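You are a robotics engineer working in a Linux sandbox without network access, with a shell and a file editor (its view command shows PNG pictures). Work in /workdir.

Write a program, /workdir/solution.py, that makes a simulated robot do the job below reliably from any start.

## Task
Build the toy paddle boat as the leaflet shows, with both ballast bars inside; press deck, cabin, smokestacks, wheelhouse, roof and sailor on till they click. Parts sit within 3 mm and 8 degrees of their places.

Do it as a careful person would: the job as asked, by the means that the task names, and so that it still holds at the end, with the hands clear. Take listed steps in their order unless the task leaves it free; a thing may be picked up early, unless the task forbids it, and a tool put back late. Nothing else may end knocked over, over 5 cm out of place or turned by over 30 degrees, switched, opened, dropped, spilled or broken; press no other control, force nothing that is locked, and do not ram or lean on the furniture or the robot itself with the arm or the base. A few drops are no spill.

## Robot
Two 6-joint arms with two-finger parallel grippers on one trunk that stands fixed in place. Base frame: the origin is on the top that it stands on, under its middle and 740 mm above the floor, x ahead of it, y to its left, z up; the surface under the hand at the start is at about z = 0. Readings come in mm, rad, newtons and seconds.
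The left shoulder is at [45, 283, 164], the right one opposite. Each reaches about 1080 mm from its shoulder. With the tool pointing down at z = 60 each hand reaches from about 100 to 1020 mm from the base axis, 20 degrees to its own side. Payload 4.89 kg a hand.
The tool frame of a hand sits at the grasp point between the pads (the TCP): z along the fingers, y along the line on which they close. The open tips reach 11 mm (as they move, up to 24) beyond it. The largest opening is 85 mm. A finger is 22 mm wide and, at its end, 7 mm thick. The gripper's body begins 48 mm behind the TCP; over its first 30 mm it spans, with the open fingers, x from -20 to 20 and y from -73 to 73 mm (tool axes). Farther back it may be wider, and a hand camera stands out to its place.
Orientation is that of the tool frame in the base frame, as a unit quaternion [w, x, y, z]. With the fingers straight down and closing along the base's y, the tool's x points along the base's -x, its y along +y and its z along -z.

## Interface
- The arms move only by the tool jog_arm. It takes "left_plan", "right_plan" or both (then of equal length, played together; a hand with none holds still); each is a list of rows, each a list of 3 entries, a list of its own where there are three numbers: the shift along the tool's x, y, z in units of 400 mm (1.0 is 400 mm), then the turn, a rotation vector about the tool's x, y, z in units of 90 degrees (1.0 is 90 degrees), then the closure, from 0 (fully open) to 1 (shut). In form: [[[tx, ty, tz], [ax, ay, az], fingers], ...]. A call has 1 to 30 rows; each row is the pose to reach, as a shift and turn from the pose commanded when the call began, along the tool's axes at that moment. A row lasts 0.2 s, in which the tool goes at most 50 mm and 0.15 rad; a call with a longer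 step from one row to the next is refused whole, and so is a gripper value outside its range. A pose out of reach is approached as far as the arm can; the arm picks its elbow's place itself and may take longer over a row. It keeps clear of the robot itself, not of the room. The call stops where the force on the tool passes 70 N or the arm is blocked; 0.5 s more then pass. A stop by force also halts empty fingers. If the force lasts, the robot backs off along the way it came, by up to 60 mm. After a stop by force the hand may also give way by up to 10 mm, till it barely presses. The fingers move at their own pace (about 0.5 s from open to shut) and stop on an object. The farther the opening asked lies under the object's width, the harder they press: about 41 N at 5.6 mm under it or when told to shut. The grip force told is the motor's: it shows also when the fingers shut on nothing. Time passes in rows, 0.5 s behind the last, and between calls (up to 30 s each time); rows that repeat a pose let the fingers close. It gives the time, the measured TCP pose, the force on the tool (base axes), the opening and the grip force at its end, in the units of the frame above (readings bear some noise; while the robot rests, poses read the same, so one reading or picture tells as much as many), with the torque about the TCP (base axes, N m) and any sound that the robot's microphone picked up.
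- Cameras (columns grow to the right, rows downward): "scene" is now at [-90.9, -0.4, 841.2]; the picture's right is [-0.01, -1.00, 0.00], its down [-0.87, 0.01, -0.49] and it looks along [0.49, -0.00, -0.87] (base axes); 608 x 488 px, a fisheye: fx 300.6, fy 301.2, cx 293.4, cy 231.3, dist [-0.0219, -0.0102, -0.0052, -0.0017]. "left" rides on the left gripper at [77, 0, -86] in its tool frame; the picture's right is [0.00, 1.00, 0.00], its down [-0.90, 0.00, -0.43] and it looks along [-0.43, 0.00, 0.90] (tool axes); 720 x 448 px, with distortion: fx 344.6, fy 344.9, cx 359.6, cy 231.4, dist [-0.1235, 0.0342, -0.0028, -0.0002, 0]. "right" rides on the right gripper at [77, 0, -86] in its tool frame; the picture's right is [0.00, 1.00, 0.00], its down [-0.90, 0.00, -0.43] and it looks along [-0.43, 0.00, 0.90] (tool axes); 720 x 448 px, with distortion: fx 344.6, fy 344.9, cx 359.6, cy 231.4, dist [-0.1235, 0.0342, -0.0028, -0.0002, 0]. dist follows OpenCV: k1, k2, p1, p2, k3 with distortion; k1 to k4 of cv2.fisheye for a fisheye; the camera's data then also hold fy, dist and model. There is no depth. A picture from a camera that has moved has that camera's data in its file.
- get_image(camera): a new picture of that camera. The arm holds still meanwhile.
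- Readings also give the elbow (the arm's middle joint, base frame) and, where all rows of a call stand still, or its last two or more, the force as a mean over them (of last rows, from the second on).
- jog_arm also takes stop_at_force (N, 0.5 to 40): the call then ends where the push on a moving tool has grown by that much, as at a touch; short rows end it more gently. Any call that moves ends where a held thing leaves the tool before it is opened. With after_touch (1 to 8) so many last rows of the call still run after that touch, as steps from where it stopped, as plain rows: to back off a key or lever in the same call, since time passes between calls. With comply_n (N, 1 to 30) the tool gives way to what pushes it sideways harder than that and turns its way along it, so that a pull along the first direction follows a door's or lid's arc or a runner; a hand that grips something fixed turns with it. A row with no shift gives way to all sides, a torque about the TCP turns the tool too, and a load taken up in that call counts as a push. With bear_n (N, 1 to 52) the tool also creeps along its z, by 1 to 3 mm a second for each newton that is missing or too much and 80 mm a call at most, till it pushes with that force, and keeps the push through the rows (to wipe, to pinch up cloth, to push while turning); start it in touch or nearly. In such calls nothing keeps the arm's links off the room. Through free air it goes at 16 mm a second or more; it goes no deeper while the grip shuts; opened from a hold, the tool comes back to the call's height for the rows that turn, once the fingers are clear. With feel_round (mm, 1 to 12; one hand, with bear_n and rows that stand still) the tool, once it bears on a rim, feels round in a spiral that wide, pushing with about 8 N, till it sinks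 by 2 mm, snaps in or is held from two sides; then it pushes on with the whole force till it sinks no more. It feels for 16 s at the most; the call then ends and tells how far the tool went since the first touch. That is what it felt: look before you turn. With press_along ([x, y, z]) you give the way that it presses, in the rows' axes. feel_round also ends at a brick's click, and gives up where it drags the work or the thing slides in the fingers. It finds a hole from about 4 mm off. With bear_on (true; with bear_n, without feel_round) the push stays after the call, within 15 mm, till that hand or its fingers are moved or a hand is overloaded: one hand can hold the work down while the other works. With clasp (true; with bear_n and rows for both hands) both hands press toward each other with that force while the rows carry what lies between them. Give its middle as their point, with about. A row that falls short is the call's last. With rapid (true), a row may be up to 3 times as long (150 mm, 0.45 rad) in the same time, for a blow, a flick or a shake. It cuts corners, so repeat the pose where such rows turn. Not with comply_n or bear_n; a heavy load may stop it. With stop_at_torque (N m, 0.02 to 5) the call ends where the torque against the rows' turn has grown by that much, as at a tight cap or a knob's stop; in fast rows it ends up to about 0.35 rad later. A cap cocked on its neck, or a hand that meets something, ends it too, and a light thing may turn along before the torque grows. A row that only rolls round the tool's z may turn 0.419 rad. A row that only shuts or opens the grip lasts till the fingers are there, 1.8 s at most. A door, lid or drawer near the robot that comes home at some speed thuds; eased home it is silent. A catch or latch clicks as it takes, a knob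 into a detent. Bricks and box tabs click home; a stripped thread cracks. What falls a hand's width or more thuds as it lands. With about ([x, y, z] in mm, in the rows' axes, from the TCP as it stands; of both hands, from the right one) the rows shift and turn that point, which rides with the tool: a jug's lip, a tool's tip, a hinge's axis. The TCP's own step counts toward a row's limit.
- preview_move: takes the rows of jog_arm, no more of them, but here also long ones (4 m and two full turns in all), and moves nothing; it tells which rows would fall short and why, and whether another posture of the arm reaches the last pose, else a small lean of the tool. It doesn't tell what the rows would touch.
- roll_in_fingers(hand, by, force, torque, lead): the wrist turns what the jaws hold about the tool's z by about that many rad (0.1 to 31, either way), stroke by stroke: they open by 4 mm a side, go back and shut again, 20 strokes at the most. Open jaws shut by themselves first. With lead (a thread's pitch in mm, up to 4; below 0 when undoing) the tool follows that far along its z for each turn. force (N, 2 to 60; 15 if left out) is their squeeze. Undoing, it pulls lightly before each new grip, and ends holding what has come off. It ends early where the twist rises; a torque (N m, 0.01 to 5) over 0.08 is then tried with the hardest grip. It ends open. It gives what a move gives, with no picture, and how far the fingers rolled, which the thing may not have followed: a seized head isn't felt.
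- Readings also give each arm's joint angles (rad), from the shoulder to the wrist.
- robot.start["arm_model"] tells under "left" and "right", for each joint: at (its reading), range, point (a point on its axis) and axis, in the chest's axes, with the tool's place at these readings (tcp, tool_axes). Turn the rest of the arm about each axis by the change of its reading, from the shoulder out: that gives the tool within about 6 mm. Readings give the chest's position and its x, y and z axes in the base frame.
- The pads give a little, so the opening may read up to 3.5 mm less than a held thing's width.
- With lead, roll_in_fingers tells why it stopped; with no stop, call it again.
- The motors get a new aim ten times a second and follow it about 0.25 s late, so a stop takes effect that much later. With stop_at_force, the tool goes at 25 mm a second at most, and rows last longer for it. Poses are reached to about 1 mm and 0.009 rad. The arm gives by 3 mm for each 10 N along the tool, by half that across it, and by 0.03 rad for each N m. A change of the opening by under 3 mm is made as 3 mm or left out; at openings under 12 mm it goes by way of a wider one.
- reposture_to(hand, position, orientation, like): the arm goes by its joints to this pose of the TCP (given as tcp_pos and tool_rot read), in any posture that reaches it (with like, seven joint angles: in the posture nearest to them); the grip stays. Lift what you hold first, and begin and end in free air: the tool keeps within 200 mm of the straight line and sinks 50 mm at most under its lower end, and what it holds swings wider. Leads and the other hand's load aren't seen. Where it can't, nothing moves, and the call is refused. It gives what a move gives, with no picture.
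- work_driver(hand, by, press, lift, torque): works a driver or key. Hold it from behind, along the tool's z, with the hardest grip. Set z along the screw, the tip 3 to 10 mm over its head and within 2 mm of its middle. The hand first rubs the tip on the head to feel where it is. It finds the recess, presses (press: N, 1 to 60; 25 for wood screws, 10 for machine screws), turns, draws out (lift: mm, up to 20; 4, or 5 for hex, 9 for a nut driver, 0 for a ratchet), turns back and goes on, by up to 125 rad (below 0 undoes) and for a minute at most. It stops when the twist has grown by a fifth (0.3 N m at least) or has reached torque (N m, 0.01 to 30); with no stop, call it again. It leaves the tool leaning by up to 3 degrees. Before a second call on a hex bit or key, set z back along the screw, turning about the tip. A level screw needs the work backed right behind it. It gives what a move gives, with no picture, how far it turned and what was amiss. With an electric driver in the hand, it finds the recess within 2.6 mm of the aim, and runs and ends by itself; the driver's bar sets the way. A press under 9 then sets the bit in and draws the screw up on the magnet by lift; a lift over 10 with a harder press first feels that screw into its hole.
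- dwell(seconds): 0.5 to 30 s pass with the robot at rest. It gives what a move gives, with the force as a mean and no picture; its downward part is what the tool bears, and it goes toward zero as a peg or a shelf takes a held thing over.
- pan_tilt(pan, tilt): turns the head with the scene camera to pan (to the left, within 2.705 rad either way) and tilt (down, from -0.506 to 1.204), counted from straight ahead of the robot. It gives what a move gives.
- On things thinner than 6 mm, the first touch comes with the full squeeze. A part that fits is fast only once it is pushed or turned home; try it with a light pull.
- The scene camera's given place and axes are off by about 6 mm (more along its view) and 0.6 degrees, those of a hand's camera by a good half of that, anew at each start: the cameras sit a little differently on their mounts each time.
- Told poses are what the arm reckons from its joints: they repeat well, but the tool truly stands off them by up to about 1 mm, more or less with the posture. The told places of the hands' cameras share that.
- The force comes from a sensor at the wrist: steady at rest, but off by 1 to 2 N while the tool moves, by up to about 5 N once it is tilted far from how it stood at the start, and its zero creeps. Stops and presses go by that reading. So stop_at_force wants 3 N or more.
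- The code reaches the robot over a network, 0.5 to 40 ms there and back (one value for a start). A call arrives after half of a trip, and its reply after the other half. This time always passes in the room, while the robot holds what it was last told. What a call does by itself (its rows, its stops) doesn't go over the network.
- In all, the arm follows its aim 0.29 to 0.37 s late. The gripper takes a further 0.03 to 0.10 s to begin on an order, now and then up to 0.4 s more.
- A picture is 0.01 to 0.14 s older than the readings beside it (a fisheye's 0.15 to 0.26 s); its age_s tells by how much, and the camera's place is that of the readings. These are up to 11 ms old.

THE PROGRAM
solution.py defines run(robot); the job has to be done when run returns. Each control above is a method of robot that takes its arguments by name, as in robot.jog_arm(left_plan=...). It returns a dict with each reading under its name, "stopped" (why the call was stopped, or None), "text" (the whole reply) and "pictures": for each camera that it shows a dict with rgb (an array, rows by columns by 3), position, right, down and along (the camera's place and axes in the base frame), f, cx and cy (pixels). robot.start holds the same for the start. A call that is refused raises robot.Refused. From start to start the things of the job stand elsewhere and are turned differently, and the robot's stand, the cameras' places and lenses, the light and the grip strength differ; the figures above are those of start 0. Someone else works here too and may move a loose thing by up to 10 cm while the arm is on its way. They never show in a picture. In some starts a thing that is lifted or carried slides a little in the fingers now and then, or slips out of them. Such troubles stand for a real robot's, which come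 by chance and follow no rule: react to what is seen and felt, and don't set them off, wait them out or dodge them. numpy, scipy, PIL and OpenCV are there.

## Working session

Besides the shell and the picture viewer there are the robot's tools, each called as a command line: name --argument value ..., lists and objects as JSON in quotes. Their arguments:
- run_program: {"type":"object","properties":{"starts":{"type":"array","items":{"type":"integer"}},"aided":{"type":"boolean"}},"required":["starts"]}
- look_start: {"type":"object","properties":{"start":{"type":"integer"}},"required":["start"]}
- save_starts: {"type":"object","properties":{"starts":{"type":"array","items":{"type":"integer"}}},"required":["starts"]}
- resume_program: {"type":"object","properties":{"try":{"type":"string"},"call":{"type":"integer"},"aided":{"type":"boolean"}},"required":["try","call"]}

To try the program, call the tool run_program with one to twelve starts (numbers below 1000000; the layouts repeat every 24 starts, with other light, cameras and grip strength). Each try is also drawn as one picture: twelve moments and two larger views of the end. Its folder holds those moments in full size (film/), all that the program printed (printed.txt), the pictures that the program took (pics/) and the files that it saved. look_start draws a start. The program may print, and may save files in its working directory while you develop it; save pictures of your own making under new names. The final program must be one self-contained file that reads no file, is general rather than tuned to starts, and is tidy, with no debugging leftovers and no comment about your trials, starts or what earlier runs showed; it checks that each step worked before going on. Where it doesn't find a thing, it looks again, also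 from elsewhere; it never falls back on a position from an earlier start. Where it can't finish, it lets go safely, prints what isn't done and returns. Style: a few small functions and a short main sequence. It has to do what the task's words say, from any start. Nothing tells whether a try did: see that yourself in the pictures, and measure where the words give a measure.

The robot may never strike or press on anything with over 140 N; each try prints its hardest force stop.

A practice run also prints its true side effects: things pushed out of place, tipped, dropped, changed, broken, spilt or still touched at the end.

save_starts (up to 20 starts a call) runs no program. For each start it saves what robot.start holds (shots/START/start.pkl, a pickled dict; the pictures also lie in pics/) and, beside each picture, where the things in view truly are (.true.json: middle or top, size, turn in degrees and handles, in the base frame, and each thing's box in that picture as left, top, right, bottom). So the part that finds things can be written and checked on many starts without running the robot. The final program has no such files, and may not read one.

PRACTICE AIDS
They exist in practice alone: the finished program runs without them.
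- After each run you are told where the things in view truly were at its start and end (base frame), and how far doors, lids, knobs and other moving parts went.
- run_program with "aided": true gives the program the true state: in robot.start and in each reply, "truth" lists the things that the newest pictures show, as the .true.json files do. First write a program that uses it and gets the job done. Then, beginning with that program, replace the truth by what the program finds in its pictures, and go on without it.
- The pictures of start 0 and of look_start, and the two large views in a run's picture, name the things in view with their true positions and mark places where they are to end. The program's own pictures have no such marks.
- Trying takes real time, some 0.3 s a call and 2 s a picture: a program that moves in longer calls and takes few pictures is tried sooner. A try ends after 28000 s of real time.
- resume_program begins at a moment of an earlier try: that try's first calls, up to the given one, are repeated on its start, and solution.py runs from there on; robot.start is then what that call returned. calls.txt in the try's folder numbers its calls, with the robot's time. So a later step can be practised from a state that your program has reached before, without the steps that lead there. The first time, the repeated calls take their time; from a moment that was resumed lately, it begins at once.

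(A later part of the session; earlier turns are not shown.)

View /workdir/v/odd.png

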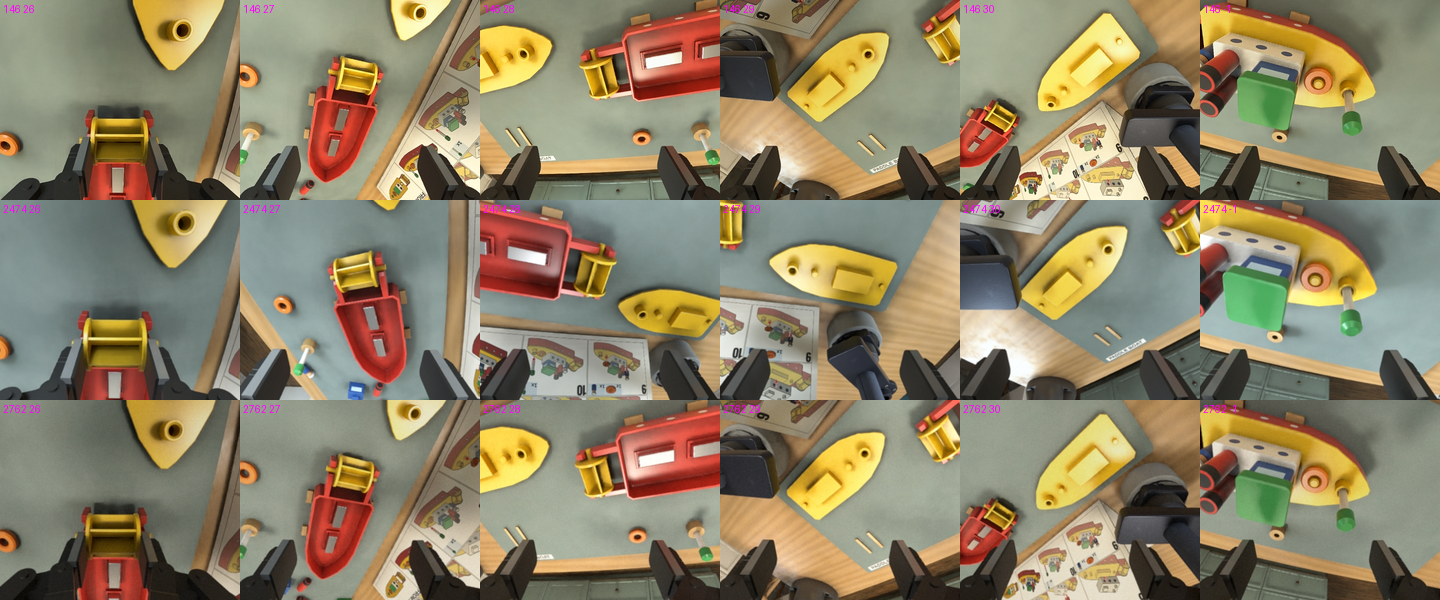

